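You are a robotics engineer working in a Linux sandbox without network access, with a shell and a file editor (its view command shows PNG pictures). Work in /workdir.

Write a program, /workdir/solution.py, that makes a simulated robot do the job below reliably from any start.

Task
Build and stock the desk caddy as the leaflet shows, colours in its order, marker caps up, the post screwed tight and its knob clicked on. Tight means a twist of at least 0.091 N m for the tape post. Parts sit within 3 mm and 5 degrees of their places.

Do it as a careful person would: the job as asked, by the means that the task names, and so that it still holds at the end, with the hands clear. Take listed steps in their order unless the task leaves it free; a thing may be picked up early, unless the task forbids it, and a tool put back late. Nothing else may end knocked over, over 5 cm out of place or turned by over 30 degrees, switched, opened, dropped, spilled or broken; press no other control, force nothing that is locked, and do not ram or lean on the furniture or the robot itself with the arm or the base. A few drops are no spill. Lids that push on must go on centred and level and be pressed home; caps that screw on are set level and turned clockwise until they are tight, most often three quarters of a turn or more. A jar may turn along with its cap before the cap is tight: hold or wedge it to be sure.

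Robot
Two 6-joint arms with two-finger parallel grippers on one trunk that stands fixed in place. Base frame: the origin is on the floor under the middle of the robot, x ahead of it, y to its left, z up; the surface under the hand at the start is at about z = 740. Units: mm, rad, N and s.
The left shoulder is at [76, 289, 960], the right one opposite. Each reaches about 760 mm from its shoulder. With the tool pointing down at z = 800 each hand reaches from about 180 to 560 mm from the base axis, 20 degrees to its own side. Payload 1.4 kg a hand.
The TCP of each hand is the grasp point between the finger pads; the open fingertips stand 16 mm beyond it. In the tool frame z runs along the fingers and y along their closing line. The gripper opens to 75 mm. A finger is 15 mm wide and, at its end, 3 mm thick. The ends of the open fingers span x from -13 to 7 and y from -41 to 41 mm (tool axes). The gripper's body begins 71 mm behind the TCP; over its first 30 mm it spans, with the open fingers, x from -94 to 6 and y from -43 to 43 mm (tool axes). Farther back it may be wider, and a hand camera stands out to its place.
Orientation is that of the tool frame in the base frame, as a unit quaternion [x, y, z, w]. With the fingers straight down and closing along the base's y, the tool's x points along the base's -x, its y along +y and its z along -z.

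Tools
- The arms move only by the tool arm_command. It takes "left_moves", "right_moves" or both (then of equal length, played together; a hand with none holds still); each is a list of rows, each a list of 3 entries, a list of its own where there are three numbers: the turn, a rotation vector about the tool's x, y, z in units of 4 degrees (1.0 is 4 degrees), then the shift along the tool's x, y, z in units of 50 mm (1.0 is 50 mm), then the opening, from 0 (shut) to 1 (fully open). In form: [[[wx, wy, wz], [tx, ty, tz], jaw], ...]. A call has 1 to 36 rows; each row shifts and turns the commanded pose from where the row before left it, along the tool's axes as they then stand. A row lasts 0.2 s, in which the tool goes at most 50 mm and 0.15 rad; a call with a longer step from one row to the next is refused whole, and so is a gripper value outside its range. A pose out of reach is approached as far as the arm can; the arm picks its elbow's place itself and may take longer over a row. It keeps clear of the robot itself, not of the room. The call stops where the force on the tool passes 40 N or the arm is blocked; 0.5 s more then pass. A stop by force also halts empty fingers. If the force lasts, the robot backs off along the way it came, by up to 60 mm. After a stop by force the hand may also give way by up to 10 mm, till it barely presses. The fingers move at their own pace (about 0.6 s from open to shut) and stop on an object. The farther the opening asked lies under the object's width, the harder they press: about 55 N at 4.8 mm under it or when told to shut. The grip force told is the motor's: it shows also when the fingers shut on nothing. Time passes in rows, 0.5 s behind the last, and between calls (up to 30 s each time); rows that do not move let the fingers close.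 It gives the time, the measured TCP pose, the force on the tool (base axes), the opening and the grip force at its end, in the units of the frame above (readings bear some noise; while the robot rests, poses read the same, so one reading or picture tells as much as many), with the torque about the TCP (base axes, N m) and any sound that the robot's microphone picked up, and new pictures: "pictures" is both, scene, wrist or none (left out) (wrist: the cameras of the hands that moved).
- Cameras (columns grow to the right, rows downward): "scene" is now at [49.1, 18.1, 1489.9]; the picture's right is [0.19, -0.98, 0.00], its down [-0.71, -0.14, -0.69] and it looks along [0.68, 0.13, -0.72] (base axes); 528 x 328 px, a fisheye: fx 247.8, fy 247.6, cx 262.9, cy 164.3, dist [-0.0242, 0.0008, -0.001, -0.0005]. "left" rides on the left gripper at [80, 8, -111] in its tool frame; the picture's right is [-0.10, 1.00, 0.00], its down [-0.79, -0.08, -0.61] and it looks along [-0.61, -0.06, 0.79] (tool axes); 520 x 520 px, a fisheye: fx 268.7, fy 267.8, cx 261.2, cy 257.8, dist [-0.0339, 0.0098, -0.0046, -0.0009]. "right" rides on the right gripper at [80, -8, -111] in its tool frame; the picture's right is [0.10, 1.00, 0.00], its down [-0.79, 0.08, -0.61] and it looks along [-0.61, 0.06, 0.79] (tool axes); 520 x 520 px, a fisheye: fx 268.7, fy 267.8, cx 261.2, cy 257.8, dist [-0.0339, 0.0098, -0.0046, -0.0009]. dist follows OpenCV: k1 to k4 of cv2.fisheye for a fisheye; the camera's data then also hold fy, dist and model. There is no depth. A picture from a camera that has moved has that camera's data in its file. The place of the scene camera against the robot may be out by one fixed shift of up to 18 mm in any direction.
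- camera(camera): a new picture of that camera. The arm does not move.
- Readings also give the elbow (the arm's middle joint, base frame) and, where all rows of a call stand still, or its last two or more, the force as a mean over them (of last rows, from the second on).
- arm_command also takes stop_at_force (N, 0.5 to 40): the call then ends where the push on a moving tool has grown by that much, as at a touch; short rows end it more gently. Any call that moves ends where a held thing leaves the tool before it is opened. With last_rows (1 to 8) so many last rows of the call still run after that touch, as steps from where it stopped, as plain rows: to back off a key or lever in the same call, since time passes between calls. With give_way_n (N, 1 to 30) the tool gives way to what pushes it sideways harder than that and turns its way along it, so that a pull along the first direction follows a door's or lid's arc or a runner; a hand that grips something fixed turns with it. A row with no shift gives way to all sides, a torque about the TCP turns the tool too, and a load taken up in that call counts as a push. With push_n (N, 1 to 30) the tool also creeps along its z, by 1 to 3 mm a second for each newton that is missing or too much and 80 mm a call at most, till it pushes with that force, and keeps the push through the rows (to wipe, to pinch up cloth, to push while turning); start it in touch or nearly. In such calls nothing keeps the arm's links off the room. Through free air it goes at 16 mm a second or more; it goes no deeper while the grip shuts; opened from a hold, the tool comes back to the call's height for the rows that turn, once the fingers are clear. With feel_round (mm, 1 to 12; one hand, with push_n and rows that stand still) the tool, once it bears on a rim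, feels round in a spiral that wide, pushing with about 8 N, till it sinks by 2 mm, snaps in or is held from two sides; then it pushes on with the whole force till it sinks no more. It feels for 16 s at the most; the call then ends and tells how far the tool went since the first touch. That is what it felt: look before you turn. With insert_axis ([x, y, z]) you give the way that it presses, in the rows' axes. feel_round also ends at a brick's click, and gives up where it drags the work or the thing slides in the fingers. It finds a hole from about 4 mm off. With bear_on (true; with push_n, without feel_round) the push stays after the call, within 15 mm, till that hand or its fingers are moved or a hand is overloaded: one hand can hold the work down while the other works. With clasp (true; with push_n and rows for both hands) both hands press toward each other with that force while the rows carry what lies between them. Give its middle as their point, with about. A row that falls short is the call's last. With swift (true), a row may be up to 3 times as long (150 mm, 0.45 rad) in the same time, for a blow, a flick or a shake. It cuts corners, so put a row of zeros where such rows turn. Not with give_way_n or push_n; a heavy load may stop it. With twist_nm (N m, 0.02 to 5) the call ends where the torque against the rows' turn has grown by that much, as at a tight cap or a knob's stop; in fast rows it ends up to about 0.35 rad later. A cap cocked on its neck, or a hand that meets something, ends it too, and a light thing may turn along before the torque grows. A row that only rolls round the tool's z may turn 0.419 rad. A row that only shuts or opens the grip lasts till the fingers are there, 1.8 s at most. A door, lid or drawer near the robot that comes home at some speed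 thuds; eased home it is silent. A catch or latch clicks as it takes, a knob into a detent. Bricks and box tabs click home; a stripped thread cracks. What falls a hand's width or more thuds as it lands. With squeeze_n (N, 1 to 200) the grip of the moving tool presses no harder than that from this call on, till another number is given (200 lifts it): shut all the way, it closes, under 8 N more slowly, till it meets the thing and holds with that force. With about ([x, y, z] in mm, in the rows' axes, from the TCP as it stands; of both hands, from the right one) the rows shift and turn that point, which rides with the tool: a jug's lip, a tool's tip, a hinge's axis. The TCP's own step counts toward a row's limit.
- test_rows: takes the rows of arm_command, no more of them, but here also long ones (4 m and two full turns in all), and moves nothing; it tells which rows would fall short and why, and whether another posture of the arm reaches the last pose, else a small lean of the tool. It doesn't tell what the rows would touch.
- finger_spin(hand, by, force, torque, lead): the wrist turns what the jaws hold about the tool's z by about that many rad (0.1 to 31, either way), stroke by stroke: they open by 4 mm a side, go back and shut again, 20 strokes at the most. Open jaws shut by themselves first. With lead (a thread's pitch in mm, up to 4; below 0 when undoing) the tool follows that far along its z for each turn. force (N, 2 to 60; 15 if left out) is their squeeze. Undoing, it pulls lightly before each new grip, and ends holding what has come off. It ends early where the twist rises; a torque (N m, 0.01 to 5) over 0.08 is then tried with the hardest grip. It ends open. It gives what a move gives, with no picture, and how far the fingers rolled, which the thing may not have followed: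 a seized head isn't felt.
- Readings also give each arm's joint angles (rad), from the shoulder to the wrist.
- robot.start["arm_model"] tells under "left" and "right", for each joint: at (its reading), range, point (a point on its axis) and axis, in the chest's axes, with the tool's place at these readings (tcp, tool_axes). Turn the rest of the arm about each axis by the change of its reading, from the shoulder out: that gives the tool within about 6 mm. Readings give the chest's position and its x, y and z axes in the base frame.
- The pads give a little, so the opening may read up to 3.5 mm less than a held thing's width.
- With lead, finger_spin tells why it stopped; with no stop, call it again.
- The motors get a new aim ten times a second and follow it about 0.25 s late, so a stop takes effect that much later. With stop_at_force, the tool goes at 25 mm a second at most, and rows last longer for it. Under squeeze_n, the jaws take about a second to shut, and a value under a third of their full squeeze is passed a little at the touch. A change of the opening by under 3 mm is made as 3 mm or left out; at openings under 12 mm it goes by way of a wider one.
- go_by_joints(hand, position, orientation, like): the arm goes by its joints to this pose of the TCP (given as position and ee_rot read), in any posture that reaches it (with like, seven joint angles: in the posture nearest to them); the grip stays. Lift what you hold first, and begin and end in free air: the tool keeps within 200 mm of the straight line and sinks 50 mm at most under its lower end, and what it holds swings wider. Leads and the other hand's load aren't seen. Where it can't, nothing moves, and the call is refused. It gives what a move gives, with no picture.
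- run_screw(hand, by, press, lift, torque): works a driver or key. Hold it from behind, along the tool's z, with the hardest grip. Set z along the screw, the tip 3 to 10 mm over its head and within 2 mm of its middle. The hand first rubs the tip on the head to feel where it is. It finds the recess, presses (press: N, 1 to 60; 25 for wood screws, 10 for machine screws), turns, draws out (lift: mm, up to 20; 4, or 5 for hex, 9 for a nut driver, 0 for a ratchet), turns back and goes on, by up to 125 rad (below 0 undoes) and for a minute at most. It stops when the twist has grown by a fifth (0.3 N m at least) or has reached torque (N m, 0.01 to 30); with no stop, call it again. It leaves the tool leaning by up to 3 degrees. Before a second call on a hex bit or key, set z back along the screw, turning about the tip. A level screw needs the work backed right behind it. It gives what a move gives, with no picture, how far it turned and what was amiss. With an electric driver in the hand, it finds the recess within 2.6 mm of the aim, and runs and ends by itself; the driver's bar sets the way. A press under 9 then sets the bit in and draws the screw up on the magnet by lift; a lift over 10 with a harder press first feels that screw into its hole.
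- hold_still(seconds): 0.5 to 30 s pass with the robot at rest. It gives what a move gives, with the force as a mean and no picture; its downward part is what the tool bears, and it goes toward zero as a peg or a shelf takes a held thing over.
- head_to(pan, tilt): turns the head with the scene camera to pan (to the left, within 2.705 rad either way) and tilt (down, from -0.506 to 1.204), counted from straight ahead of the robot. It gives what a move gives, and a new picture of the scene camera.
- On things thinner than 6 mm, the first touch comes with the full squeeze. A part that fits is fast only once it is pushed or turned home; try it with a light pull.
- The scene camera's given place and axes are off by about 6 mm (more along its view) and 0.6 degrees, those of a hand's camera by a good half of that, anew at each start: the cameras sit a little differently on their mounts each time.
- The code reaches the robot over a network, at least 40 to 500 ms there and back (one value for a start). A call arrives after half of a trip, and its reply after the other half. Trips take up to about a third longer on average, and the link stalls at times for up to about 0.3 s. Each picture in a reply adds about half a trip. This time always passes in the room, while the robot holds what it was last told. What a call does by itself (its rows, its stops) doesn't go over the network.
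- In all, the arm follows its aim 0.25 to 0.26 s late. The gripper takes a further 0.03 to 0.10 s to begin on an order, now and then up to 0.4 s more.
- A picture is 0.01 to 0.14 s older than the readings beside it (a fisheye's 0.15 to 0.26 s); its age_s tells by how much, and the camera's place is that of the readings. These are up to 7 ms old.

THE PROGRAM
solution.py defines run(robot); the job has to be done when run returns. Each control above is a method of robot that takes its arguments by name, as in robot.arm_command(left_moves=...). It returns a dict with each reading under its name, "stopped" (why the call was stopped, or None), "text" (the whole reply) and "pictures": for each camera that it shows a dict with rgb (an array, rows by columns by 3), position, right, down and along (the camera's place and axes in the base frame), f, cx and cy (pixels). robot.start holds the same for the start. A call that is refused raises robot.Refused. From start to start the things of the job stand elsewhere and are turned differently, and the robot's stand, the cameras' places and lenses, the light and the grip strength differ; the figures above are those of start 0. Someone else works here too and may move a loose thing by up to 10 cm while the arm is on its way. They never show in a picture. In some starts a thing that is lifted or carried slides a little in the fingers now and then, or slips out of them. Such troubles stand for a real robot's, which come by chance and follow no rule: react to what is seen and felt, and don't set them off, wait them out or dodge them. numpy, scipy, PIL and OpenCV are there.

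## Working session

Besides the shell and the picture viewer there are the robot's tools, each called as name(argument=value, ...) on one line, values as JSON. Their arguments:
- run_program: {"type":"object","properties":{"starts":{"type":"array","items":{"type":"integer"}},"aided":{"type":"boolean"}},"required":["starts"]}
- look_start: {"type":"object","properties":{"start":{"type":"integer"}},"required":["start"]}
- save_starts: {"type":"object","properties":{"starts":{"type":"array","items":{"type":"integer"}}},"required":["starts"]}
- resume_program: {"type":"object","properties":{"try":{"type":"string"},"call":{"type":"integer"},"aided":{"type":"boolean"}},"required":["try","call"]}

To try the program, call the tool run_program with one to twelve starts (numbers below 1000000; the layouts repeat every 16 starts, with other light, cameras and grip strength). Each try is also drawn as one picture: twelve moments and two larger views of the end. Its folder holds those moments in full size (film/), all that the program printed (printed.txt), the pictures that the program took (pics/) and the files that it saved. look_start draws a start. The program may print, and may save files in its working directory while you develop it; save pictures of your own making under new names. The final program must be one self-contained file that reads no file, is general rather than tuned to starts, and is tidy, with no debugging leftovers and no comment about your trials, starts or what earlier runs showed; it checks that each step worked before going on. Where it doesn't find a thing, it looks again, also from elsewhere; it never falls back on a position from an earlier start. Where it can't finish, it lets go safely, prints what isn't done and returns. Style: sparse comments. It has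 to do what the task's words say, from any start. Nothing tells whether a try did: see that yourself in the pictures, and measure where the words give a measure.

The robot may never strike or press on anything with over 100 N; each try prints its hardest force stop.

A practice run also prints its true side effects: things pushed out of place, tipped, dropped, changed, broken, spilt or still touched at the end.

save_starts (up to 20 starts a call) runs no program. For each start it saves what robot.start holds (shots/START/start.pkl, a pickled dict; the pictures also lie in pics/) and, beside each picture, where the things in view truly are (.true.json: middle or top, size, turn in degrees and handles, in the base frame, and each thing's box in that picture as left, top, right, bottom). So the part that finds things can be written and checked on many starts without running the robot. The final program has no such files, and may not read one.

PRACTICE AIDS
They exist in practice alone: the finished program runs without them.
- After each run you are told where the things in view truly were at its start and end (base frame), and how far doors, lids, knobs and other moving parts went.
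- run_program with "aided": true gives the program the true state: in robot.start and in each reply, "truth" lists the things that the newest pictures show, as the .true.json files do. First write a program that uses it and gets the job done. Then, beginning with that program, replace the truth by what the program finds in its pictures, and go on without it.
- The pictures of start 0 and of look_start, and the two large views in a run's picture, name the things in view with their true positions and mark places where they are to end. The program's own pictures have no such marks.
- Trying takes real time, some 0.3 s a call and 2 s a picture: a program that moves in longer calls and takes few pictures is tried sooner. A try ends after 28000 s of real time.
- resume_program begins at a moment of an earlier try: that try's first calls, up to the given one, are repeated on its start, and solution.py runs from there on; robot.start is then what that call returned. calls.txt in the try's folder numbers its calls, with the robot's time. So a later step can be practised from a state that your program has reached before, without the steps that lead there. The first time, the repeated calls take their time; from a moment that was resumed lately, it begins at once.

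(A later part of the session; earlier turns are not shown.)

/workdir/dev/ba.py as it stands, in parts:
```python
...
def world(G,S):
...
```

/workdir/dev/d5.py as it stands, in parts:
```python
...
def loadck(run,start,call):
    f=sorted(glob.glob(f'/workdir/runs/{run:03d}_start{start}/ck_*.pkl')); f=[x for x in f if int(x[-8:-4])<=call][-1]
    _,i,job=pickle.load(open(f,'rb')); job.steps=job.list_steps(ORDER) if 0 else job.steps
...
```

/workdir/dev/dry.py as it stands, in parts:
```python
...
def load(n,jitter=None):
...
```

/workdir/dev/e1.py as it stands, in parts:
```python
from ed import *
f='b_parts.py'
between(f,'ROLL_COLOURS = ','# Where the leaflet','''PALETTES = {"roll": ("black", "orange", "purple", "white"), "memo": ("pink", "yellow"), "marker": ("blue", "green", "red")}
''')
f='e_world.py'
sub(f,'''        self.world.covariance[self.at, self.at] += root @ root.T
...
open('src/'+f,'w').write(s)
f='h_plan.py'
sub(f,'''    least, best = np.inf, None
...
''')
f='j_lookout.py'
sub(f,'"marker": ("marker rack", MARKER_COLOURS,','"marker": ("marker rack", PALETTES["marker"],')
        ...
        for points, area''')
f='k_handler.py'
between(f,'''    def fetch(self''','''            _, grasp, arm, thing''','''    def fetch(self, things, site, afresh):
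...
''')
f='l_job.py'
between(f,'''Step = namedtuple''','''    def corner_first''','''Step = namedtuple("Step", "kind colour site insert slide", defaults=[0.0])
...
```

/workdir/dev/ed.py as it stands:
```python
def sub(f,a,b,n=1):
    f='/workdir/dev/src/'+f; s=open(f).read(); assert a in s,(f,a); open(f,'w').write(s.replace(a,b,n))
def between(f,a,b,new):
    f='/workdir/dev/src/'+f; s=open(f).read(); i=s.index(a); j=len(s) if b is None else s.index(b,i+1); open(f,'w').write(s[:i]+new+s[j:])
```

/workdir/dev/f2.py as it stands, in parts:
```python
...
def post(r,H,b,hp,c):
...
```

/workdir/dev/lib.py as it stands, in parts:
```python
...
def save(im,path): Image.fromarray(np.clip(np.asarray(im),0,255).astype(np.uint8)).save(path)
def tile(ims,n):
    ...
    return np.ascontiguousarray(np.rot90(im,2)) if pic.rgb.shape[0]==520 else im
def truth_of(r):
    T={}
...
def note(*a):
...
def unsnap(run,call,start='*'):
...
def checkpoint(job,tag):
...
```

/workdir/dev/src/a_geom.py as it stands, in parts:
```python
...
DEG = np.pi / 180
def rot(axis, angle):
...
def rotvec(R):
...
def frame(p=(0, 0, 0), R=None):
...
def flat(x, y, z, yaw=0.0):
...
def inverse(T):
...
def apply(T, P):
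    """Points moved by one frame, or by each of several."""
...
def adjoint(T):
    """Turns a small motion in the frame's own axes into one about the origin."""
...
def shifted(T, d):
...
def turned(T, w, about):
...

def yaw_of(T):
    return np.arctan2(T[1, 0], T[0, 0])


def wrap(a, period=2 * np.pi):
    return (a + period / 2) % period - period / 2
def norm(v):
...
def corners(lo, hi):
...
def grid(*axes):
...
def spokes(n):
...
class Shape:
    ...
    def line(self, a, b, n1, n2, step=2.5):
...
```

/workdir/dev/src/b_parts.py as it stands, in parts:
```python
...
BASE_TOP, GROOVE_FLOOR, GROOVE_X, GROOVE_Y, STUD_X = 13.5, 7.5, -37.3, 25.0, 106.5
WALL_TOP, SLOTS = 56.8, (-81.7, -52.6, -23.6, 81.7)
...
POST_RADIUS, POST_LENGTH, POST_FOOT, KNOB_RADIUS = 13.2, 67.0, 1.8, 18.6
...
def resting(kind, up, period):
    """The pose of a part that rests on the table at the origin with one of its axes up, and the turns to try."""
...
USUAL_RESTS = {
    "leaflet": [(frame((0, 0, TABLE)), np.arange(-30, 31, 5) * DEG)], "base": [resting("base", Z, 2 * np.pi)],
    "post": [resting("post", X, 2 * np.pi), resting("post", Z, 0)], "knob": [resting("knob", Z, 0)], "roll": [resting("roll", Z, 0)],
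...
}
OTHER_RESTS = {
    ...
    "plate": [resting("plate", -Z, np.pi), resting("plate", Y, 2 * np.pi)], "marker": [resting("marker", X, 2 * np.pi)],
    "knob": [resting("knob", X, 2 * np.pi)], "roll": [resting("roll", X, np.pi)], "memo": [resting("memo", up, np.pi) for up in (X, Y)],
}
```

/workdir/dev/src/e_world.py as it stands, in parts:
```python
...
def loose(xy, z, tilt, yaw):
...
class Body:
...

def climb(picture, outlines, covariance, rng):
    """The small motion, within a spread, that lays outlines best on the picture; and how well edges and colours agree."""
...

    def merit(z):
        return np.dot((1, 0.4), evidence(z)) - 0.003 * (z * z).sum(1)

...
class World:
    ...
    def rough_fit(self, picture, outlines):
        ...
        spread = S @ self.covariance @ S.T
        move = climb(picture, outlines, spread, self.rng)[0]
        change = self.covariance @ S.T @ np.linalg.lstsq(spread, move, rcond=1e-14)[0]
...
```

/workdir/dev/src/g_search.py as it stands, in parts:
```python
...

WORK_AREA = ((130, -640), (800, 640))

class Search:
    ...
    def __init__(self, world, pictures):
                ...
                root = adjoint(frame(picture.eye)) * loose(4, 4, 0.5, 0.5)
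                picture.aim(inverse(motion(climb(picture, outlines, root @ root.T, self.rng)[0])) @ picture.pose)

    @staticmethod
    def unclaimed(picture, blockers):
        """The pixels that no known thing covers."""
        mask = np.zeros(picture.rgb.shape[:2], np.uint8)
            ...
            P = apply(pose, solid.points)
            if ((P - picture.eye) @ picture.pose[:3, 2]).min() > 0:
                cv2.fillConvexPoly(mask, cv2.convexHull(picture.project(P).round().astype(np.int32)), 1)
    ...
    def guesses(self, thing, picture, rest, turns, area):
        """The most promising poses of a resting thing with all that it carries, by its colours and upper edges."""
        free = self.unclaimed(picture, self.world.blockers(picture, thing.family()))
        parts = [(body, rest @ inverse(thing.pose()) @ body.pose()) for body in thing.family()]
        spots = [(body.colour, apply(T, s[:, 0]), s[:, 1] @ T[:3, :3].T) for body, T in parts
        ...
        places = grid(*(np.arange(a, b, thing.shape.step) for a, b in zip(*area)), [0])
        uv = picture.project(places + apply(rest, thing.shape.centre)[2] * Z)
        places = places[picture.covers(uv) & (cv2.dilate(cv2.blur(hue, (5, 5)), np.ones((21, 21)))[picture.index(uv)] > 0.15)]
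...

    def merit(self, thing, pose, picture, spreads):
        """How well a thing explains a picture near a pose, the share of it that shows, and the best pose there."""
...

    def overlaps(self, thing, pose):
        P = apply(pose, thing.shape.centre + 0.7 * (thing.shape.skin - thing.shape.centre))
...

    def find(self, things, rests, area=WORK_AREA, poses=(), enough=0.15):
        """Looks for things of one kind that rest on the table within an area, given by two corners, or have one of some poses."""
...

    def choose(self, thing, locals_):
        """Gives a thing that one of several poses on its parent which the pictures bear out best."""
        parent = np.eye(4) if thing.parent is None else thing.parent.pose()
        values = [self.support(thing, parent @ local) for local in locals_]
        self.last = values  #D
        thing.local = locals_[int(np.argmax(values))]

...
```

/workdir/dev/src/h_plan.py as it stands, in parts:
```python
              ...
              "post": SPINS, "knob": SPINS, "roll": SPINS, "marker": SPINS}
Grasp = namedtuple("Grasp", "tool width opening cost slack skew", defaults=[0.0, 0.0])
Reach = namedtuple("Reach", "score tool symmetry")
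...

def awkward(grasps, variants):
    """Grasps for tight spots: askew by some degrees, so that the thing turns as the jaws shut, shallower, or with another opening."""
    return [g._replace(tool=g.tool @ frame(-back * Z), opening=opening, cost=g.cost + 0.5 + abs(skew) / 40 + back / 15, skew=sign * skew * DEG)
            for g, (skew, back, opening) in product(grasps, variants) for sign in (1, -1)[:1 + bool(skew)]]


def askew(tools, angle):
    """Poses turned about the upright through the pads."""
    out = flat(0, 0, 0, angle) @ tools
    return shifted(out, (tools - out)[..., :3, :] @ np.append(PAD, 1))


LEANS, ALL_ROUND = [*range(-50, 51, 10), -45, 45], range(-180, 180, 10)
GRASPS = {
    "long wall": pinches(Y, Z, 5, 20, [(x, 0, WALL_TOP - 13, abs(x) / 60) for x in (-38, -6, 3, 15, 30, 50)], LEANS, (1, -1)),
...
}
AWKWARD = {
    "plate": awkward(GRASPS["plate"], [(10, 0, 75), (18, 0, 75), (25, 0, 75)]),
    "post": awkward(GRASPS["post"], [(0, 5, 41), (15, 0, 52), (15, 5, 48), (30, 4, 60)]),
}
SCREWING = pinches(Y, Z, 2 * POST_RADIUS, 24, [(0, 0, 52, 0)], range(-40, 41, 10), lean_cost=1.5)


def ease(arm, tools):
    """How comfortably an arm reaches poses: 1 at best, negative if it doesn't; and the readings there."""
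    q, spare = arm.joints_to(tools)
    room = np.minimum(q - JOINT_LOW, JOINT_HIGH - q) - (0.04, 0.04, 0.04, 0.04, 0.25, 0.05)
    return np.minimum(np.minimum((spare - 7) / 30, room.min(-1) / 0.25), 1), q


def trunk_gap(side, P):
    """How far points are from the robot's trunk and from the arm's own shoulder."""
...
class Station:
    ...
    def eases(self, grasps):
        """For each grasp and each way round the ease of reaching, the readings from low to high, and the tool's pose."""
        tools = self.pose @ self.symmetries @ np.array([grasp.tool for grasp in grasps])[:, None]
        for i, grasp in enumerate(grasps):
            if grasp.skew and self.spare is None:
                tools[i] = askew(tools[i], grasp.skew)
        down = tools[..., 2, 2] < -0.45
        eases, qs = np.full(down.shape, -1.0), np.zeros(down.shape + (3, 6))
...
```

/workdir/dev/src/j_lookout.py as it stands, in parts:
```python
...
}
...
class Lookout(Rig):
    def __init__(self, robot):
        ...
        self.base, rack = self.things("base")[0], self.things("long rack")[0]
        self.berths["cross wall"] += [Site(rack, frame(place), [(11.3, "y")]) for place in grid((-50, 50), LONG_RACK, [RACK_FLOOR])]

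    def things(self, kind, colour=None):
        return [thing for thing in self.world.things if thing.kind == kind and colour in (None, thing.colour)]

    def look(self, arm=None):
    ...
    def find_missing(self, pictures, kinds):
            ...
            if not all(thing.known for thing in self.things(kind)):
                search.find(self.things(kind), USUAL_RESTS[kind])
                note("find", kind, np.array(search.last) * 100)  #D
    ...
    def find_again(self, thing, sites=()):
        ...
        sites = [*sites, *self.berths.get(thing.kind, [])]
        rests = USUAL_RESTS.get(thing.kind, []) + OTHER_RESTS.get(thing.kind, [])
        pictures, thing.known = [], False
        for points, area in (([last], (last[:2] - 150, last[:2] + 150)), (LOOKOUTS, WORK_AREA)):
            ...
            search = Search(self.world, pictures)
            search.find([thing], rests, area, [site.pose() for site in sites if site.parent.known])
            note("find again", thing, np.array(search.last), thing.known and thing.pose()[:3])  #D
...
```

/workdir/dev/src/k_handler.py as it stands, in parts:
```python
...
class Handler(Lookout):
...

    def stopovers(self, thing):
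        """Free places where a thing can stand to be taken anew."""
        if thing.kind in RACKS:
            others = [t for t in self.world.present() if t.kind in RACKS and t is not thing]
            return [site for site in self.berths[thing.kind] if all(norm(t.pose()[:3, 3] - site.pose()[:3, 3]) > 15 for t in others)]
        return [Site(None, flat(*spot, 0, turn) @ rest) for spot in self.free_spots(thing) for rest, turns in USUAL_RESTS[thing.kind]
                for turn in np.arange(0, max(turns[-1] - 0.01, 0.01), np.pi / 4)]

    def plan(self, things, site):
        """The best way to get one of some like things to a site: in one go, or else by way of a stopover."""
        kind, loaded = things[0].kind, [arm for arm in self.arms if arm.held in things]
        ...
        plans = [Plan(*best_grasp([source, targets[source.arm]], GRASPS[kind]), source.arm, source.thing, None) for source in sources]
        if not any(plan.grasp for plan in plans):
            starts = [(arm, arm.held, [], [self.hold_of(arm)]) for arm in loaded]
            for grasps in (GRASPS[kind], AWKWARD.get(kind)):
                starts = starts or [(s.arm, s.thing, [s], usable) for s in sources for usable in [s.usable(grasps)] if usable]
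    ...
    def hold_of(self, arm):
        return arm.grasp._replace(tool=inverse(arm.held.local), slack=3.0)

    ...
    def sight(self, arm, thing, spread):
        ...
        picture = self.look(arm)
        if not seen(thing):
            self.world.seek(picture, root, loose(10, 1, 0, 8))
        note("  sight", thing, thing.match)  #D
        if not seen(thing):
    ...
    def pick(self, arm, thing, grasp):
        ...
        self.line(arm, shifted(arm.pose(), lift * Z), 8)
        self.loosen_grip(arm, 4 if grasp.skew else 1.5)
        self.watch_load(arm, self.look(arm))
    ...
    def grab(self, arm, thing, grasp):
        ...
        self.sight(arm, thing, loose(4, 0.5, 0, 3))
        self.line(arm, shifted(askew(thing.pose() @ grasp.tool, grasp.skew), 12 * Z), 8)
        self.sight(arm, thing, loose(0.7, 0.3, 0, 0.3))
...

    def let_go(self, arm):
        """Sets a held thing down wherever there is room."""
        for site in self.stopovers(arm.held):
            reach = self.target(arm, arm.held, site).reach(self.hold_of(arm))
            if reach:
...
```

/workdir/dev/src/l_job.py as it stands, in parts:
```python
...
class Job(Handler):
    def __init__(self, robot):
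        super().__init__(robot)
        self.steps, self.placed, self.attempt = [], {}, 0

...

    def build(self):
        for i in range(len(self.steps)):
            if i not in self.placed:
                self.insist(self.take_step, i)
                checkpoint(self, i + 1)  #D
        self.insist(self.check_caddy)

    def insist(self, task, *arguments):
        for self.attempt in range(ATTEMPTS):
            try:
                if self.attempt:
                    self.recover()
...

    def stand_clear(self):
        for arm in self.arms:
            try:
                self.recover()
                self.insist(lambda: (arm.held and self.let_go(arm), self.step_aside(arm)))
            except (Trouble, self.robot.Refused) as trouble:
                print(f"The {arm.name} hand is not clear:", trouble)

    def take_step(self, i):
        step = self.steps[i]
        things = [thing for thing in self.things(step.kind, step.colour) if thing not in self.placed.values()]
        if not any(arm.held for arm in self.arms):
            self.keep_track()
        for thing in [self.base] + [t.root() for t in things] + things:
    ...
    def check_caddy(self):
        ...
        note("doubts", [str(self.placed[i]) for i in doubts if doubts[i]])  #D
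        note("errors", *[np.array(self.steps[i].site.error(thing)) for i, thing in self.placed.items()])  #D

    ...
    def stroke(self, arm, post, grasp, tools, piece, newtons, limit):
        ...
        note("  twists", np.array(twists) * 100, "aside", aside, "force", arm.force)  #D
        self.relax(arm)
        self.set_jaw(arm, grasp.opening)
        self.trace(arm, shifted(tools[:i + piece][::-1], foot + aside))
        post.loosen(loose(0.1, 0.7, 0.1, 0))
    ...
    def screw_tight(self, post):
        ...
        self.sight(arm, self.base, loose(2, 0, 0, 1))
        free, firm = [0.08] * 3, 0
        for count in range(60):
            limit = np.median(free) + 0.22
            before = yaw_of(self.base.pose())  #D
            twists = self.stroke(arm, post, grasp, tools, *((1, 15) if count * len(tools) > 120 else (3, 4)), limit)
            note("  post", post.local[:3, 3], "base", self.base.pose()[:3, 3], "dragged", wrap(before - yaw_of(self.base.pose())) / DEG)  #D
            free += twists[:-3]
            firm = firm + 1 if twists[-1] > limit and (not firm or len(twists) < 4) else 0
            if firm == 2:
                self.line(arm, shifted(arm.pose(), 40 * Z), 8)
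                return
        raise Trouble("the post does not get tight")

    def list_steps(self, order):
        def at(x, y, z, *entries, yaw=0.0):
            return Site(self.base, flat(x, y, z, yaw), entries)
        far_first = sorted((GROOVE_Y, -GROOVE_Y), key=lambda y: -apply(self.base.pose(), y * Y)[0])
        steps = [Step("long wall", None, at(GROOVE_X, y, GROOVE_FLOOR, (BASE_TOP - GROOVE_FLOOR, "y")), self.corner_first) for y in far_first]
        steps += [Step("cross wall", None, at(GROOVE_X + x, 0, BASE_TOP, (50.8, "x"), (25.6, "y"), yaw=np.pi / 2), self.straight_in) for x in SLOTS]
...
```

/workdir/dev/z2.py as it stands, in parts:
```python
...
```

View /workdir/tmp/a.png

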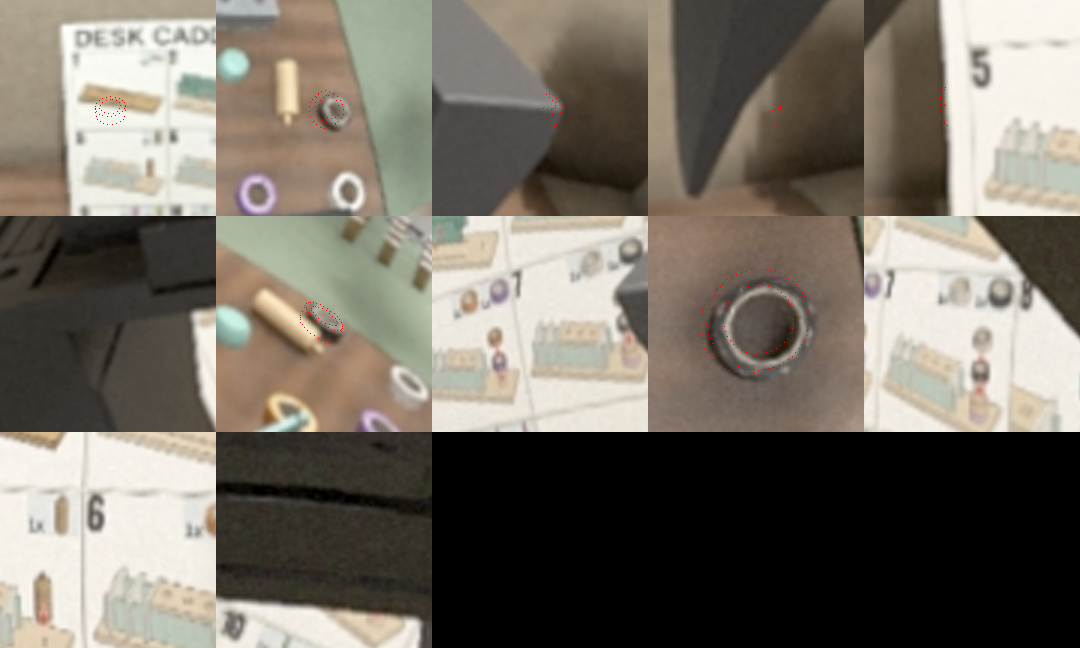

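```bash
cd /workdir/dev; cp -r src old/src_036; cat > _e.py <<'EOF'
from ed import *
sub('h_plan.py','''Grasp = namedtuple("Grasp", "tool width opening cost slack skew", defaults=[0.0, 0.0])''',
 '''Grasp = namedtuple("Grasp", "tool width opening cost slack skew", defaults=[0.0, np.zeros(3)])''')
between('h_plan.py','def awkward(','LEANS, ALL_ROUND','''def awkward(grasps, variants):
    """Grasps for tight spots: shallower, with another opening, less room, or askew by some degrees about the thing's axes."""
    return [g._replace(tool=g.tool @ frame(-back * Z), opening=opening, slack=slack, skew=sign * np.multiply(skew, DEG),
                       cost=g.cost + 0.5 + norm(skew) / 40 + back / 15 + slack / 3)
            for g, (back, opening, skew), slack in product(grasps, variants, (0.0, 3.0)) for sign in (1, -1)[:1 + any(skew)]]


def before_shutting(grasp):
    """The tool's pose against the thing at first; a thing that is taken askew turns as the jaws shut."""
    return turned(grasp.tool, grasp.skew, apply(grasp.tool, PAD)) if grasp.skew.any() else grasp.tool


''')
between('h_plan.py','LEANS, ALL_ROUND','GRASPS = {','''LEANS, ALL_ROUND, SQUARE = [*range(-50, 51, 10), -45, 45], range(-180, 180, 10), (0, 0, 0)
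''')
between('h_plan.py','AWKWARD = {','SCREWING','''AWKWARD = {
    "long wall": pinches(Y, Z, 5, 20, [(x, 0, WALL_TOP - 13, 0.5) for x in (-62, -42, 42, 62)], (-50, -45, -40, 40, 45, 50), (1, -1)),
    "cross wall": pinches(Y, Z, 5, 18, [(-22, 0, 48, 0.5), (22, 0, 48, 0.5)], (-50, -45, -40, 40, 45, 50)),
    "plate": awkward(GRASPS["plate"], [(0, 75, (roll, 0, yaw)) for yaw in (0, 12, 24) for roll in (0, -7, 7)]),
    "memo": awkward(GRASPS["memo"][:len(LEANS)], [(back, 62, SQUARE) for back in (0, 4)]),
    "post": awkward(GRASPS["post"], [(5, 41, SQUARE), (0, 52, 15 * X), (5, 48, 15 * X), (4, 60, 30 * X)]),
    "knob": awkward(GRASPS["knob"], [(back, 55, SQUARE) for back in (0, 3)]),
    "roll": awkward(GRASPS["roll"], [(back, 60, SQUARE) for back in (0, 4)]),
    "marker": awkward(GRASPS["marker"], [(back, 30, SQUARE) for back in (5, 7)]),
}
# A wall that lies flat is taken by its edges, with the very tips of the fingers.
for _kind, _height, _places in (("long wall", WALL_TOP, (-60, -38, 15, 40, 60)), ("cross wall", 65.8, (0,))):
    AWKWARD[_kind] += [grasp._replace(slack=2.5) for up in (Y, -Y) for grasp in pinches(
        Z, up, _height, 16, [(x, 7.6 * up[1], _height / 2, 0.5) for x in _places], (-50, -45, -40, 40, 45, 50), (1, -1))]
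''')
sub('h_plan.py','''        tools = self.pose @ self.symmetries @ np.array([grasp.tool for grasp in grasps])[:, None]
        for i, grasp in enumerate(grasps):
            if grasp.skew and self.spare is None:
                tools[i] = askew(tools[i], grasp.skew)
''','''        tools = [before_shutting(grasp) if self.spare is None else grasp.tool for grasp in grasps]
        tools = self.pose @ self.symmetries @ np.array(tools)[:, None]
''')
sub('k_handler.py','4 if grasp.skew else 1.5','4 if grasp.skew.any() else 1.5')
for _ in range(3): sub('k_handler.py','askew(thing.pose() @ grasp.tool, grasp.skew)','thing.pose() @ before_shutting(grasp)')
sub('k_handler.py','tool=inverse(arm.held.local), slack=3.0','tool=inverse(arm.held.local), slack=3.5')
EOF
python _e.py; cat > d6.py <<'EOF'
from d5 import *
for arg in sys.argv[1:]:
    job,st,t=loadck(*map(int,arg.split(':')))
    for a in job.arms:
        S=job.source(a,t); t0=time.time(); U=S.usable(AWKWARD[t.kind]); print(arg,t,a.name,len(AWKWARD[t.kind]),len(U),'%.1fs'%(time.time()-t0))
        for g in sorted(U,key=lambda g:g.cost-S.reach(g).score)[:5]: print('   ',g.tool[:3,3],g.skew/DEG,g.slack,'%.2f %.2f'%(g.cost,S.reach(g).score))
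EOF
python d6.py 36:4:633 36:7:213
```

```text
36:4:633 purple roll left 104 0 0.0s
36:4:633 purple roll right 104 4 0.3s
    [-8.43  0.   18.57] [0. 0. 0.] 3.0 2.35 0.04
    [-8.43  0.   20.57] [0. 0. 0.] 3.0 2.55 0.20
    [-7.78  0.   19.28] [0. 0. 0.] 3.0 2.27 -0.47
    [-7.78  0.   21.28] [0. 0. 0.] 3.0 2.47 -0.36
36:7:213 plate left 2210 44 0.7s
    [ 2.39  0.   22.58] [  7.  -0. -24.] 0.0 1.27 0.22
    [-12.61   0.    22.58] [  7.  -0. -24.] 0.0 1.57 0.29
    [ 3.5   0.   22.06] [-7.  0. 24.] 0.0 1.40 0.04
    [17.39  0.   22.58] [  7.  -0. -24.] 0.0 1.57 0.11
    [-27.61   0.    22.58] [  7.  -0. -24.] 0.0 1.87 0.38
36:7:213 plate right 2210 0 0.1s
```

```bash
cd /workdir/dev; cat > _e.py <<'EOF'
from ed import *
between('h_plan.py','AWKWARD = {','SCREWING','''AWKWARD = {
    "long wall": by_the_edges(WALL_TOP, (-60, -38, 15, 40, 60)),
    "cross wall": by_the_edges(65.8, (-8, 8)),
    "plate": awkward(GRASPS["plate"], [(0, 75, (roll, 0, yaw)) for yaw in (0, 12, 24) for roll in (0, 7, -7)[:2 + bool(yaw)]]),
    "memo": awkward(GRASPS["memo"][:len(LEANS)], [(back, 62, SQUARE) for back in (0, 4)]),
    "post": awkward(GRASPS["post"], [(5, 41, SQUARE), (0, 52, 15 * X), (5, 48, 15 * X), (4, 60, 30 * X)]),
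    "knob": awkward(pinches(Y, Z, 2 * KNOB_RADIUS, 0, [(0, 0, z, 0) for z in (7, 12)], ALL_ROUND), [(back, 55, SQUARE) for back in (0, 4)]),
    "roll": awkward(GRASPS["roll"], [(back, 60, SQUARE) for back in (0, 4)]),
    "marker": awkward(GRASPS["marker"], [(back, 30, SQUARE) for back in (5, 7)]),
}
''')
sub('h_plan.py','def before_shutting','''def by_the_edges(height, places):
    """Grasps for a wall that lies flat, with the very tips of the fingers."""
    return [grasp._replace(slack=slack, cost=slack / 3) for side, slack in product((1, -1), (2.0, 5.0)) for grasp in pinches(
        Z, side * Y, height, 16, [(x, 7.6 * side, height / 2, 0) for x in places], (-50, -45, -40, 40, 45, 50), (1, -1))]


def before_shutting''')
sub('b_parts.py','"knob": [resting("knob", X, 2 * np.pi)],','"knob": [resting("knob", X, 2 * np.pi), resting("knob", -Z, 0)],\n   ')

# joint climb over several pictures
between('e_world.py','def climb(','    def merit(z)','''def climb(views, covariance, rng):
    """The small motion, within a spread, that best lays outlines on their pictures; and how well edges and colours agree."""
    values, vectors = np.linalg.eigh(covariance)
    root, lines = vectors * np.sqrt(np.maximum(values, 0)), []
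    for picture, outlines in views:
        uv, flow, normals = (np.concatenate([getattr(o, name) for o in outlines]) for name in ("uv", "flow", "normals"))
        some = rng.permutation(len(uv))[:260 // len(views)]
        lines.append((picture, uv[some], flow[some] @ root, normals[some]))
    spots = [(picture, o.body.colour, o.spot_uv, o.spot_flow @ root) for picture, outlines in views for o in outlines if len(o.spots)]
    count, flow = sum(len(s[2]) for s in spots) + 1e-9, np.concatenate([line[2] for line in lines])

    def evidence(z):
        def moved(uv, flow):
            return uv + (z @ flow.reshape(-1, 6).T).reshape(len(z), -1, 2)
        edges = sum(picture.ridge_at(moved(uv, f), normals).sum(1) for picture, uv, f, normals in lines)
        colour = sum(picture.likeness(c, moved(uv, f)).sum(1) for picture, c, uv, f in spots)
        return edges / len(flow), np.zeros(len(z)) + colour / count

''')
sub('e_world.py','climb(picture, outlines, spread','climb([(picture, outlines)], spread')
sub('g_search.py','climb(picture, outlines, root @ root.T, self.rng)[0]','climb([(picture, outlines)], root @ root.T, self.rng)[0]')
between('g_search.py','    def merit(','    def overlaps(','''    def merit(self, thing, pose, pictures, spreads):
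        """How well a thing explains pictures near a pose, the share of it that shows, and the best pose there."""
        family, before, value, share = thing.family(), (thing.parent, thing.local), 0.0, 0.0
        thing.parent, thing.local = None, pose
        for spread in spreads:
            views = [(picture, outlines) for picture in pictures for outlines in [self.world.outlines(picture, family)] if outlines]
            if views:
                root = adjoint(frame(thing.centre())) * spread
                move, edges, colour = climb(views, root @ root.T, self.rng)
                centre = thing.centre() + move[:3] + np.cross(move[3:], thing.centre())
                thing.local = turned(shifted(thing.local, centre - thing.centre()), move[3:], centre)
                value, share = edges * (0.4 + 0.6 * colour), min(1.0, max(o.share for o in views[0][1]) / 0.8)
        pose, (thing.parent, thing.local) = thing.local, before
        return value, share, pose

    def support(self, thing, pose):
        """How well all pictures bear out a pose."""
        values, shares, _ = zip(*(self.merit(thing, pose, [picture], [loose(1.5, 0.5, 0, 1.5)]) for picture in self.pictures))
        return np.average(values, weights=np.square(shares) + 1e-9) * np.sqrt(max(shares))

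''')
between('g_search.py','    def find(','    def choose(','''    def candidates(self, thing, rests, area, count):
        """The likeliest poses of a resting thing within an area, which is given by two corners."""
        found, poses = [], []
        for picture, (rest, turns) in product(self.pictures, rests):
            for guess in self.guesses(thing, picture, rest, turns, area):
                spread = loose(thing.shape.step, 0, 0, 7 * (len(turns) > 1))
                value, share, pose = self.merit(thing, guess, [picture], [spread, 0.4 * spread])
                found.append((value * np.sqrt(share), pose))
        for value, pose in sorted(found, key=lambda f: -f[0]):
            same = any(norm(apply(T, thing.shape.points) - apply(pose, thing.shape.points)).max() < 6 for T in poses)
            if value > 0.6 * CONVINCING and len(poses) < count and not same and not self.overlaps(thing, pose):
                poses.append(pose)
        return poses

    def assign(self, things, rated):
        """Gives things the best of some rated poses, each with its spread."""
        self.last = []  #D
        for value, pose, spread in sorted(rated, key=lambda r: -r[0]):
            missing = [body for body in things if not body.known]
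            if missing and not self.overlaps(missing[0], pose): self.last.append(value)  #D
            if missing and value > CONVINCING and not self.overlaps(missing[0], pose):
                missing[0].put(None, pose, spread)

    def find(self, things):
        """Looks for things of one kind that rest on the table in their usual way."""
        for thing in things:
            thing.known = thing is things[0]
        poses = self.candidates(things[0], USUAL_RESTS[things[0].kind], WORK_AREA, 4 + 3 * len(things))
        rated = [(self.support(things[0], pose), pose, ON_TABLE) for pose in poses]
        things[0].known = False
        self.assign(things, rated)

    def find_fallen(self, thing, area, poses):
        """Looks for a thing that has one of some poses or rests in any way: on the table, on something flat, or aslant."""
        thing.known, rests = True, USUAL_RESTS.get(thing.kind, []) + OTHER_RESTS.get(thing.kind, [])
        rated = [(self.support(thing, pose), pose, ASLANT) for pose in poses if not self.overlaps(thing, pose)]
        for height in (0, BASE_TOP + 1)[:1 + (thing.kind in SYMMETRIES and thing.kind != "base")]:
            for pose in self.candidates(thing, [(shifted(rest, height * Z), turns) for rest, turns in rests], area, 5):
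                if not height:
                    pose = self.merit(thing, pose, self.pictures, [loose(3, 0, 0, 2)])[2]
                    rated.append((self.support(thing, pose), pose, ON_TABLE))
                pose = self.merit(thing, pose, self.pictures, np.outer((1, 0.7, 0.4, 0.15), loose(6, 6, 7, 4)))[2]
                rated.append((0.85 * self.support(thing, pose), pose, ASLANT))
        thing.known = False
        self.assign([thing], rated)

''')
sub('g_search.py','WORK_AREA = ((130, -640), (800, 640))','''WORK_AREA, FARTHEST, CONVINCING = ((130, -640), (800, 640)), 730.0, 0.15
ON_TABLE, ASLANT = loose(8, 0.15, 0.1, 5), loose(5, 2, 2, 3)''')
sub('g_search.py','''        free = self.unclaimed(picture, self.world.blockers(picture, thing.family()))
''','''        floor = apply(rest, thing.shape.points)[:, 2].min()
        free = self.unclaimed(picture, self.world.blockers(picture, thing.family()), floor + 3)
''')
sub('g_search.py','''    def unclaimed(picture, blockers):
        """The pixels that no known thing covers."""''','''    def unclaimed(picture, blockers, height):
        """The pixels that are not covered by known things that reach over a height."""''')
sub('g_search.py','''            if ((P - picture.eye) @ picture.pose[:3, 2]).min() > 0:''','''            if P[:, 2].max() > height and ((P - picture.eye) @ picture.pose[:3, 2]).min() > 0:''')
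sub('g_search.py','''        uv = picture.project(places + apply(rest''','''        places = places[np.minimum(*(norm(places - shoulder(side) * (1, 1, 0)) for side in (1, -1))) < FARTHEST]
        uv = picture.project(places + apply(rest''')
sub('j_lookout.py','search.find(self.things(kind), USUAL_RESTS[kind])','search.find(self.things(kind))')
sub('j_lookout.py','''        rests = USUAL_RESTS.get(thing.kind, []) + OTHER_RESTS.get(thing.kind, [])
''','')
sub('j_lookout.py','search.find([thing], rests, area, [site','search.find_fallen(thing, area, [site')
EOF
python _e.py; cat > s1.py <<'EOF'
from z2 import *
import lib
def pics_of(run,start,lo,hi):
    out=[]
    for f in sorted(glob.glob(f'/workdir/runs/{run:03d}_start{start}/ov/*.pkl')):
        c=int(f[-8:-4])
        if lo<=c<=hi:
            w,pic=unsnap(run,c,start); w.look(pic); out.append((c,w,pic))
    return out
def relink(P):
    w=P[-1][1]
    for c,w0,pic in P:
        own={id(b0):b for a0,a in zip(w0.arms,w.arms) for b0,b in zip(a0.fingers+[a0.palm,a0],a.fingers+[a.palm,a])}
    return w,[p for _,_,p in P]
if __name__=='__main__':
    run,start,lo,hi=map(int,sys.argv[1:5]); P=pics_of(run,start,lo,hi); w,pics=relink(P); print([c for c,_,_ in P])
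    t=[t for t in w.things if not t.known][0]; print(t,t.centre()); last=t.centre()
    t0=time.time(); S=Search(w,pics); S.find_fallen(t,(last[:2]-150,last[:2]+150),[]); print(np.array(S.last),t.known,t.centre(),t.pose()[2,:3],t.lowest(),'%.0fs'%(time.time()-t0))
    save(tile([crop(w,p,t,100,2) for p in pics],3),'../tmp/a.png')
EOF
grep -E "TROUBLE|find again" ../runs/035_start8/log.txt | head -3 | cut -c1-100
```

```text
[46] TROUBLE the long wall has slipped out of the hand
[64] find again long wall (0.0) False
[93] find again long wall (0.2) (-0.7 0.0 0.7 262.3 -0.7 -0.0 -0.7 648.9 0.0 -1.0 0.0 742.5)
```

```bash
cd /workdir/dev; python s1.py 35 8 47 64
```

```text
[50, 53, 56, 59, 64]
long wall [459.29  11.37 807.71]
[0.25] True [427.3    7.19 755.9 ] [-0.   -1.    0.03] 752.2249945221281 7s
```

View /workdir/tmp/a.png

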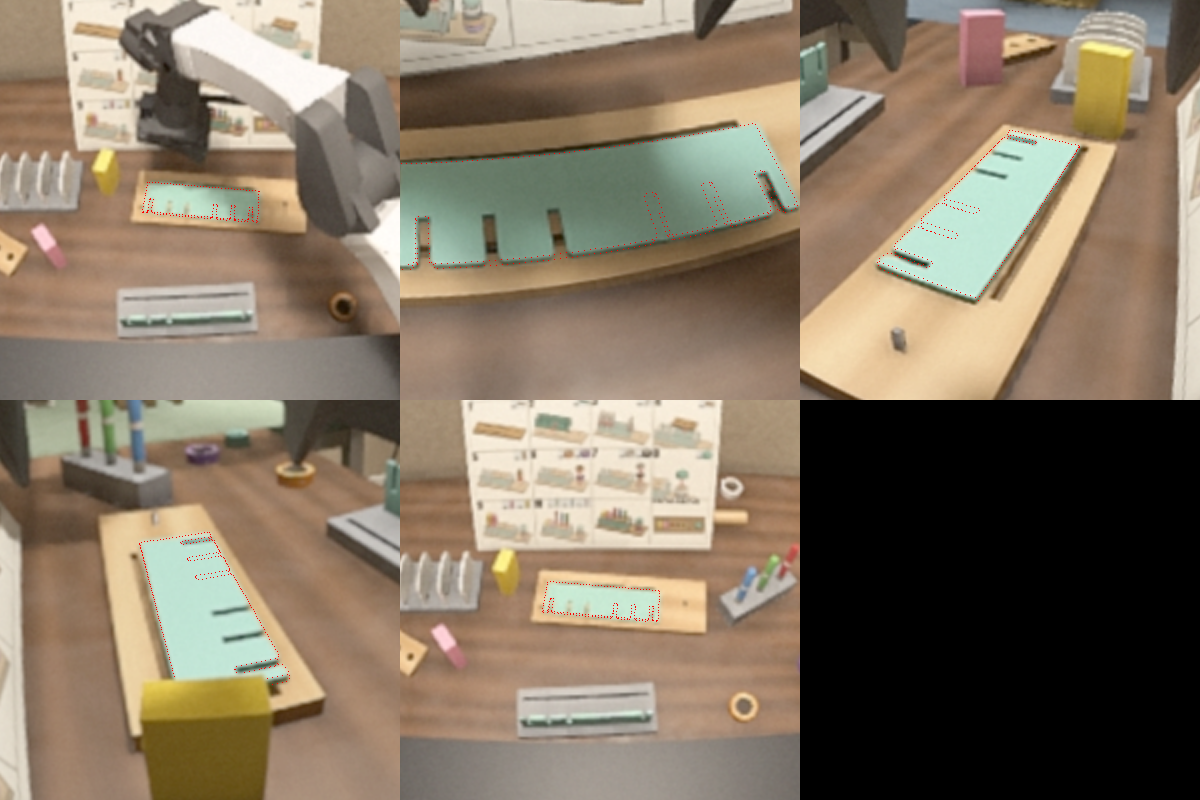

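```bash
cd /workdir/dev; cat > _e.py <<'EOF'
from ed import *
sub('g_search.py','''        return np.average(values, weights=np.square(shares) + 1e-9) * np.sqrt(max(shares))
''','''        values = np.multiply(values, [self.standing_out(thing, pose, picture) for picture in self.pictures])
        return np.average(values, weights=np.square(shares) + 1e-9) * np.sqrt(max(shares))

    @staticmethod
    def standing_out(thing, pose, picture):
        """Less than 1 where a thing's own colour goes on all round it."""
        uv = picture.project(apply(pose, thing.shape.points))
        ways = spokes(24)[:, :2]
        around = uv[np.argmax(ways @ uv.T, 1)] + 7 * ways
        return 1 - 0.8 * picture.likeness(thing.colour, around).mean() ** 2
''')
sub('g_search.py','''        thing.known = False
        self.assign([thing], rated)
''','''        if rated:
            _, pose, spread = max(rated, key=lambda r: r[0])
            flips = [pose @ turned(np.eye(4), np.pi * axis, thing.shape.centre) for axis in (X, Y, Z)]
            rated += [((0.85 if spread is ASLANT else 0.97) * self.support(thing, flip), flip, spread) for flip in flips]
        thing.known = False
        self.assign([thing], rated)
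''')
EOF
python _e.py; python s1.py 35 8 47 64; cat > s2.py <<'EOF'
from s1 import *
def survey_case(run,start):
    P=pics_of(run,start,0,33); w,pics=relink(P)
    for t in w.things:
        if t.kind in('memo','knob','post','roll'): t.known=False
    fin=pickle.load(open(sorted(glob.glob(f'/workdir/runs/{run:03d}_start{start}/ck_*'))[0],'rb'))[2].world
    S=Search(w,pics); out=[]
    for kind in('memo','knob','post','roll'):
        ts=[t for t in w.things if t.kind==kind]; S.find(ts)
        out.append(kind+' '+' '.join('%d'%(100*v) for v in S.last[:len(ts)+1]))
        for t in ts:
            d=min(norm(t.centre()-f.centre()) for f in fin.things if f.kind==kind)
            if not t.known or d>12: out.append('!!%s'%(t.known and t.centre()))
    print(run,start,' | '.join(out),flush=True)
for a in sys.argv[1:]: survey_case(*map(int,a.split(':')))
EOF
nproc; (python s2.py 36:114 36:4 36:7 36:11 35:5 35:8 & python s2.py 36:13 36:108 36:111 36:112 35:9 35:10; wait) 2>&1 | tail -14
```

```text
[50, 53, 56, 59, 64]
long wall [459.29  11.37 807.71]
[0.25] True [427.3    7.19 755.9 ] [-0.   -1.    0.03] 752.2249945221281 7s
2
36 114 memo 53 43 | knob 59 | post 37 | roll 51 51 39 19 | !![ 295.73 -517.61  747.5 ]
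36 13 memo 55 41 | knob 59 | post 35 | roll 53 52 49 30
36 108 memo 50 34 | knob 59 | post 34 | roll 58 55 52 32
36 4 memo 46 38 | knob 62 | post 35 | roll 53 37 37 36
36 111 memo 47 32 | knob 58 | post 35 | roll 47 45 43 32
36 7 memo 47 46 | knob 51 | post 28 | roll 56 51 46 25
36 112 memo 52 35 | knob 59 | post 35 | roll 53 53 28 26
36 11 memo 50 37 | knob 51 | post 41 | roll 54 53 46 26
35 9 memo 48 34 | knob 54 | post 34 | roll 58 56 47 26
35 5 memo 48 37 | knob 56 | post 39 | roll 56 54 47 30
35 10 memo 42 37 | knob 58 | post 37 | roll 55 53 51 20
35 8 memo 45 44 | knob 54 | post 38 | roll 56 52 36 25
```

```bash
cd /workdir/dev; cat > s3.py <<'EOF'
from s1 import *
P=pics_of(35,8,47,64); w,pics=relink(P); t=[t for t in w.things if not t.known][0]; last=t.centre()
S=Search(w,pics); S.find_fallen(t,(last[:2]-150,last[:2]+150),[]); pose=t.pose()
for ax in (0*X,X,Y,Z):
    p=pose@turned(np.eye(4),np.pi*ax,t.shape.centre); print(ax,'%.3f'%S.support(t,p),[ '%.2f/%.2f'%S.merit(t,p,[q],[loose(1.5,.5,0,1.5)])[:2] for q in pics])
for run,st in((36,114),(35,10),(36,7)):
    P=pics_of(run,st,0,33); w,pics=relink(P)
    for t in w.things:
        if t.kind in('roll',): t.known=False
    S=Search(w,pics); ts=[t for t in w.things if t.kind=='roll']; S.find(ts); t=ts[3]
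    for q in pics:
        o=w.outlines(q,[t])
        if o:
            root=adjoint(frame(t.centre()))*loose(2,.5,0,0); mv,e,c=climb([(q,o)],root@root.T,S.rng); print(st,'d%.0f'%norm(q.eye-t.centre()),'e%.2f c%.2f s%.2f so%.2f'%(e,c,o[0].share,S.standing_out(t,t.pose(),q)),np.median(q.colour_at(o[0].spot_uv),0))
EOF
python s3.py
```

```text
[0. 0. 0.] 0.304 ['0.19/1.00', '0.34/1.00', '0.42/0.88', '0.42/0.78', '0.22/1.00']
[1. 0. 0.] 0.327 ['0.25/1.00', '0.30/1.00', '0.36/0.84', '0.40/0.72', '0.35/1.00']
[0. 1. 0.] 0.334 ['0.26/1.00', '0.32/1.00', '0.37/0.84', '0.39/0.73', '0.35/1.00']
[0. 0. 1.] 0.358 ['0.21/1.00', '0.39/1.00', '0.52/0.84', '0.52/0.78', '0.26/1.00']
114 d922 e0.23 c0.21 s1.00 so0.98 [103.12  89.32  77.44]
114 d810 e0.19 c0.42 s1.00 so0.97 [122.13 109.9   95.66]
114 d336 e0.44 c0.63 s1.00 so1.00 [55.47 51.1  47.09]
10 d784 e0.59 c0.33 s1.00 so1.00 [141.86 156.1  139.68]
10 d521 e0.54 c0.26 s1.00 so0.96 [122.95 122.48  99.32]
10 d405 e0.60 c0.23 s1.00 so0.99 [131.5  138.61 110.25]
10 d316 e0.39 c0.41 s1.00 so1.00 [146.97 149.86 128.28]
7 d843 e0.30 c0.17 s1.00 so0.99 [124.53 104.7   85.55]
7 d800 e0.29 c0.40 s0.91 so0.93 [87.9  84.7  68.46]
7 d610 e0.41 c0.41 s0.86 so0.97 [79.93 70.64 64.37]
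7 d367 e0.40 c0.44 s1.00 so1.00 [122.59 107.43  92.76]
7 d330 e0.42 c0.47 s1.00 so1.00 [129.62 119.   101.83]
7 d362 e0.47 c0.44 s1.00 so1.00 [55.34 48.99 44.69]
7 d337 e0.51 c0.39 s1.00 so1.00 [129.13 111.66  95.77]
```

```bash
cd /workdir/dev; cat > _e.py <<'EOF'
from ed import *
between('g_search.py','        if rated:\n','    def choose(','''        thing.known = False
        self.assign([thing], rated)
        if thing.known and not any(thing.local is pose for pose in poses):
            self.choose(thing, [thing.local @ turned(np.eye(4), np.pi * axis, thing.shape.centre) for axis in (0 * X, X, Y, Z)])

''')
sub('g_search.py','''        values = [self.support(thing, parent @ local) for local in locals_]
''','''        values = [self.support(thing, parent @ local) for local in locals_]
        values[0] *= 1.02
''')
sub('g_search.py','''        return np.average(values, weights=np.square(shares) + 1e-9) * np.sqrt(max(shares))''',
'''        nearness = [min(1, 400 / norm(picture.eye - pose[:3, 3])) for picture in self.pictures]
        return np.average(values, weights=np.multiply(shares, nearness) ** 2 + 1e-9) * np.sqrt(max(shares))''')
sub('j_lookout.py','''        self.berths["cross wall"] += [Site(rack, frame(place), [(11.3, "y")]) for place in grid((-50, 50), LONG_RACK, [RACK_FLOOR])]
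''','''        self.berths["cross wall"] += [Site(rack, frame(place), [(11.3, "y")]) for place in grid((-50, 50), LONG_RACK, [RACK_FLOOR])]
        for kind, up, turn, place in product(("long wall", "cross wall"), (X, -X), (1, -1), grid((-45, 45), LONG_RACK, [RACK_FLOOR - TABLE])):
            on_end = frame(place, rot(Z, (turn < 0) * np.pi)) @ resting(kind, up, 0)[0]
            self.berths[kind].append(Site(rack, on_end, [(11.3, "y")]))
''')
between('k_handler.py','    def stopovers(','    def plan(','''    def stopovers(self, thing):
        """Free places where a thing can stand to be taken anew."""
        if thing.kind in RACKS:
            others = cKDTree(np.concatenate([apply(t.pose(), t.shape.skin) for t in self.world.things if t.kind in RACKS and t is not thing]))
            return [site for site in self.berths[thing.kind] if others.query(apply(site.pose(), thing.shape.skin))[0].min() > 10]
        rests = USUAL_RESTS[thing.kind] + OTHER_RESTS.get(thing.kind, [])[:int(thing.pose()[2, 2] < -0.5)]
        return [Site(None, flat(*spot, 0, turn) @ rest) for spot in self.free_spots(thing) for rest, turns in rests
                for turn in np.arange(0, max(turns[-1] - 0.01, 0.01), np.pi / 4)]

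''')
sub('k_handler.py','''        if not any(plan.grasp for plan in plans):
            raise Trouble(f"no hand can bring the {things[0]}")''','''        if not any(plan.grasp for plan in plans):
            things[0].known = bool(loaded)
            raise Trouble(f"no hand can bring the {things[0]}")''')
sub('k_handler.py','''        if not seen(thing):
            self.world.seek(picture, root, loose(10, 1, 0, 8))
''','''        for body, wider in ((root, loose(10, 1, 0, 8)), (thing, loose(2, 2, 4, 2)))[:1 + (thing.kind in GRASPS)]:
            if not seen(thing):
                self.world.seek(picture, body, wider)
''')
sub('k_handler.py','''        for site in self.stopovers(arm.held):
            reach''','''        for site in self.stopovers(arm.held) if neatly else ():
            reach''')
sub('k_handler.py','def let_go(self, arm):','def let_go(self, arm, neatly):')
between('l_job.py','    def build(','    def insist(','''    def build(self):
        for _ in range(3):
            for i in range(len(self.steps)):
                if i not in self.placed:
                    self.insist(self.take_step, i)
                    checkpoint(self, i + 1)  #D
            self.insist(self.check_caddy)
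            if len(self.placed) == len(self.steps):
                return

''')
between('l_job.py','    def stand_clear(','    def take_step(','''    def stand_clear(self):
        def clear(arm):
            self.recover()
            if arm.held:
                self.let_go(arm, self.attempt < 2)
            self.step_aside(arm)
        for arm in self.arms:
            try:
                self.insist(clear, arm)
            except (Trouble, self.robot.Refused) as trouble:
                print(f"The {arm.name} hand is not clear:", trouble)

''')
sub('l_job.py','''        note("errors"''','''        for i in doubts:
            if doubts[i]:
                self.placed.pop(i).known = False
        note("errors"''')
between('l_job.py','        free, firm = [0.08] * 3, 0','    def list_steps(','''        free, firm = [0.08] * 3, 0
        for _ in range(60):
            limit = np.median(free) + 0.22
            before = yaw_of(self.base.pose())  #D
            twists = self.stroke(arm, post, grasp, tools, *((1, 15) if self.screwed > 600 * DEG else (3, 4)), limit)
            note("  post", post.local[:3, 3], "base", self.base.pose()[:3, 3], "dragged", wrap(before - yaw_of(self.base.pose())) / DEG, "screwed", self.screwed / DEG)  #D
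            free += twists[:-3]
            firm = firm + 1 if twists[-1] > limit and (not firm or len(twists) < 4) else 0
            if firm == 2 and self.screwed > 270 * DEG:
                return self.line(arm, shifted(arm.pose(), 40 * Z), 8)
            if firm == 2:
                while self.screwed > -90 * DEG:
                    self.stroke(arm, post, grasp, tools[::-1], len(tools), 2, np.inf)
                self.screwed = 0.0
                raise Trouble("the post was cocked")
        raise Trouble("the post does not get tight")

''')
sub('l_job.py','''        self.relax(arm)
        self.set_jaw(arm, grasp.opening)
        self.trace(arm, shifted(tools[:i + piece][::-1], foot + aside))''','''        self.screwed -= rotvec(tools[:i + piece][-1, :3, :3] @ tools[0, :3, :3].T)[2]
        self.relax(arm)
        self.set_jaw(arm, grasp.opening)
        self.trace(arm, shifted(tools[:i + piece][::-1], foot + aside))''')
sub('l_job.py','self.steps, self.placed, self.attempt = [], {}, 0','self.steps, self.placed, self.attempt, self.screwed = [], {}, 0, 0.0')
sub('a_geom.py','''def yaw_of(T):
    return np.arctan2(T[1, 0], T[0, 0])


''','')
EOF
python _e.py; sed -i 's/^def truth_of/def yaw_of(T): return np.arctan2(T[1,0],T[0,0])\ndef truth_of/' lib.py; python s1.py 35 8 47 64; for r in ../runs/036_start{13,108,112,111}; do grep -h " arc " $r/log.txt; grep -c twists $r/log.txt; done; cat dry16.sh; cat d4.py | head -30
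```

```text
[50, 53, 56, 59, 64]
long wall [459.29  11.37 807.71]
[0.36 0.34 0.34 0.43] True [427.3    7.19 755.9 ] [0.   1.   0.03] 752.2249945221281 7s
[276] arc right lean 0.00 22
12
[282] arc left lean 10.00 22
12
[256] arc right lean 0.00 22
12
[256] arc right lean 0.00 22
12
export OMP_NUM_THREADS=1; cd /workdir/dev; (timeout 570 python dry.py $1 0 1 2 3 4 5 6 15 > ../tmp/o1 2>&1 &  timeout 570 python dry.py $1 7 8 9 10 11 12 13 14 > ../tmp/o2 2>&1; wait); cat ../tmp/o1 ../tmp/o2 | cut -c1-400
from dry import *
import lib
from d3 import why
pp=lib.plan_path
def spy(arm,goal,solids):
    p=pp(arm,goal,solids)
    if p is None:
        O=Obstacles(arm); ends=np.array([arm.angles(),goal]); print('FAIL',arm.held,traceback.extract_stack()[-3].name,arm.true_pose(ends)[:,:3,3],ends,O.gaps(ends,solids))
        class S: pass
        S.arm=arm;S.obstacles=O;S.thing=None
        for q in ends: print(why(S,q,solids)[:3])
    return p
lib.plan_path=spy
for n in sys.argv[1:]: run(int(n))
```

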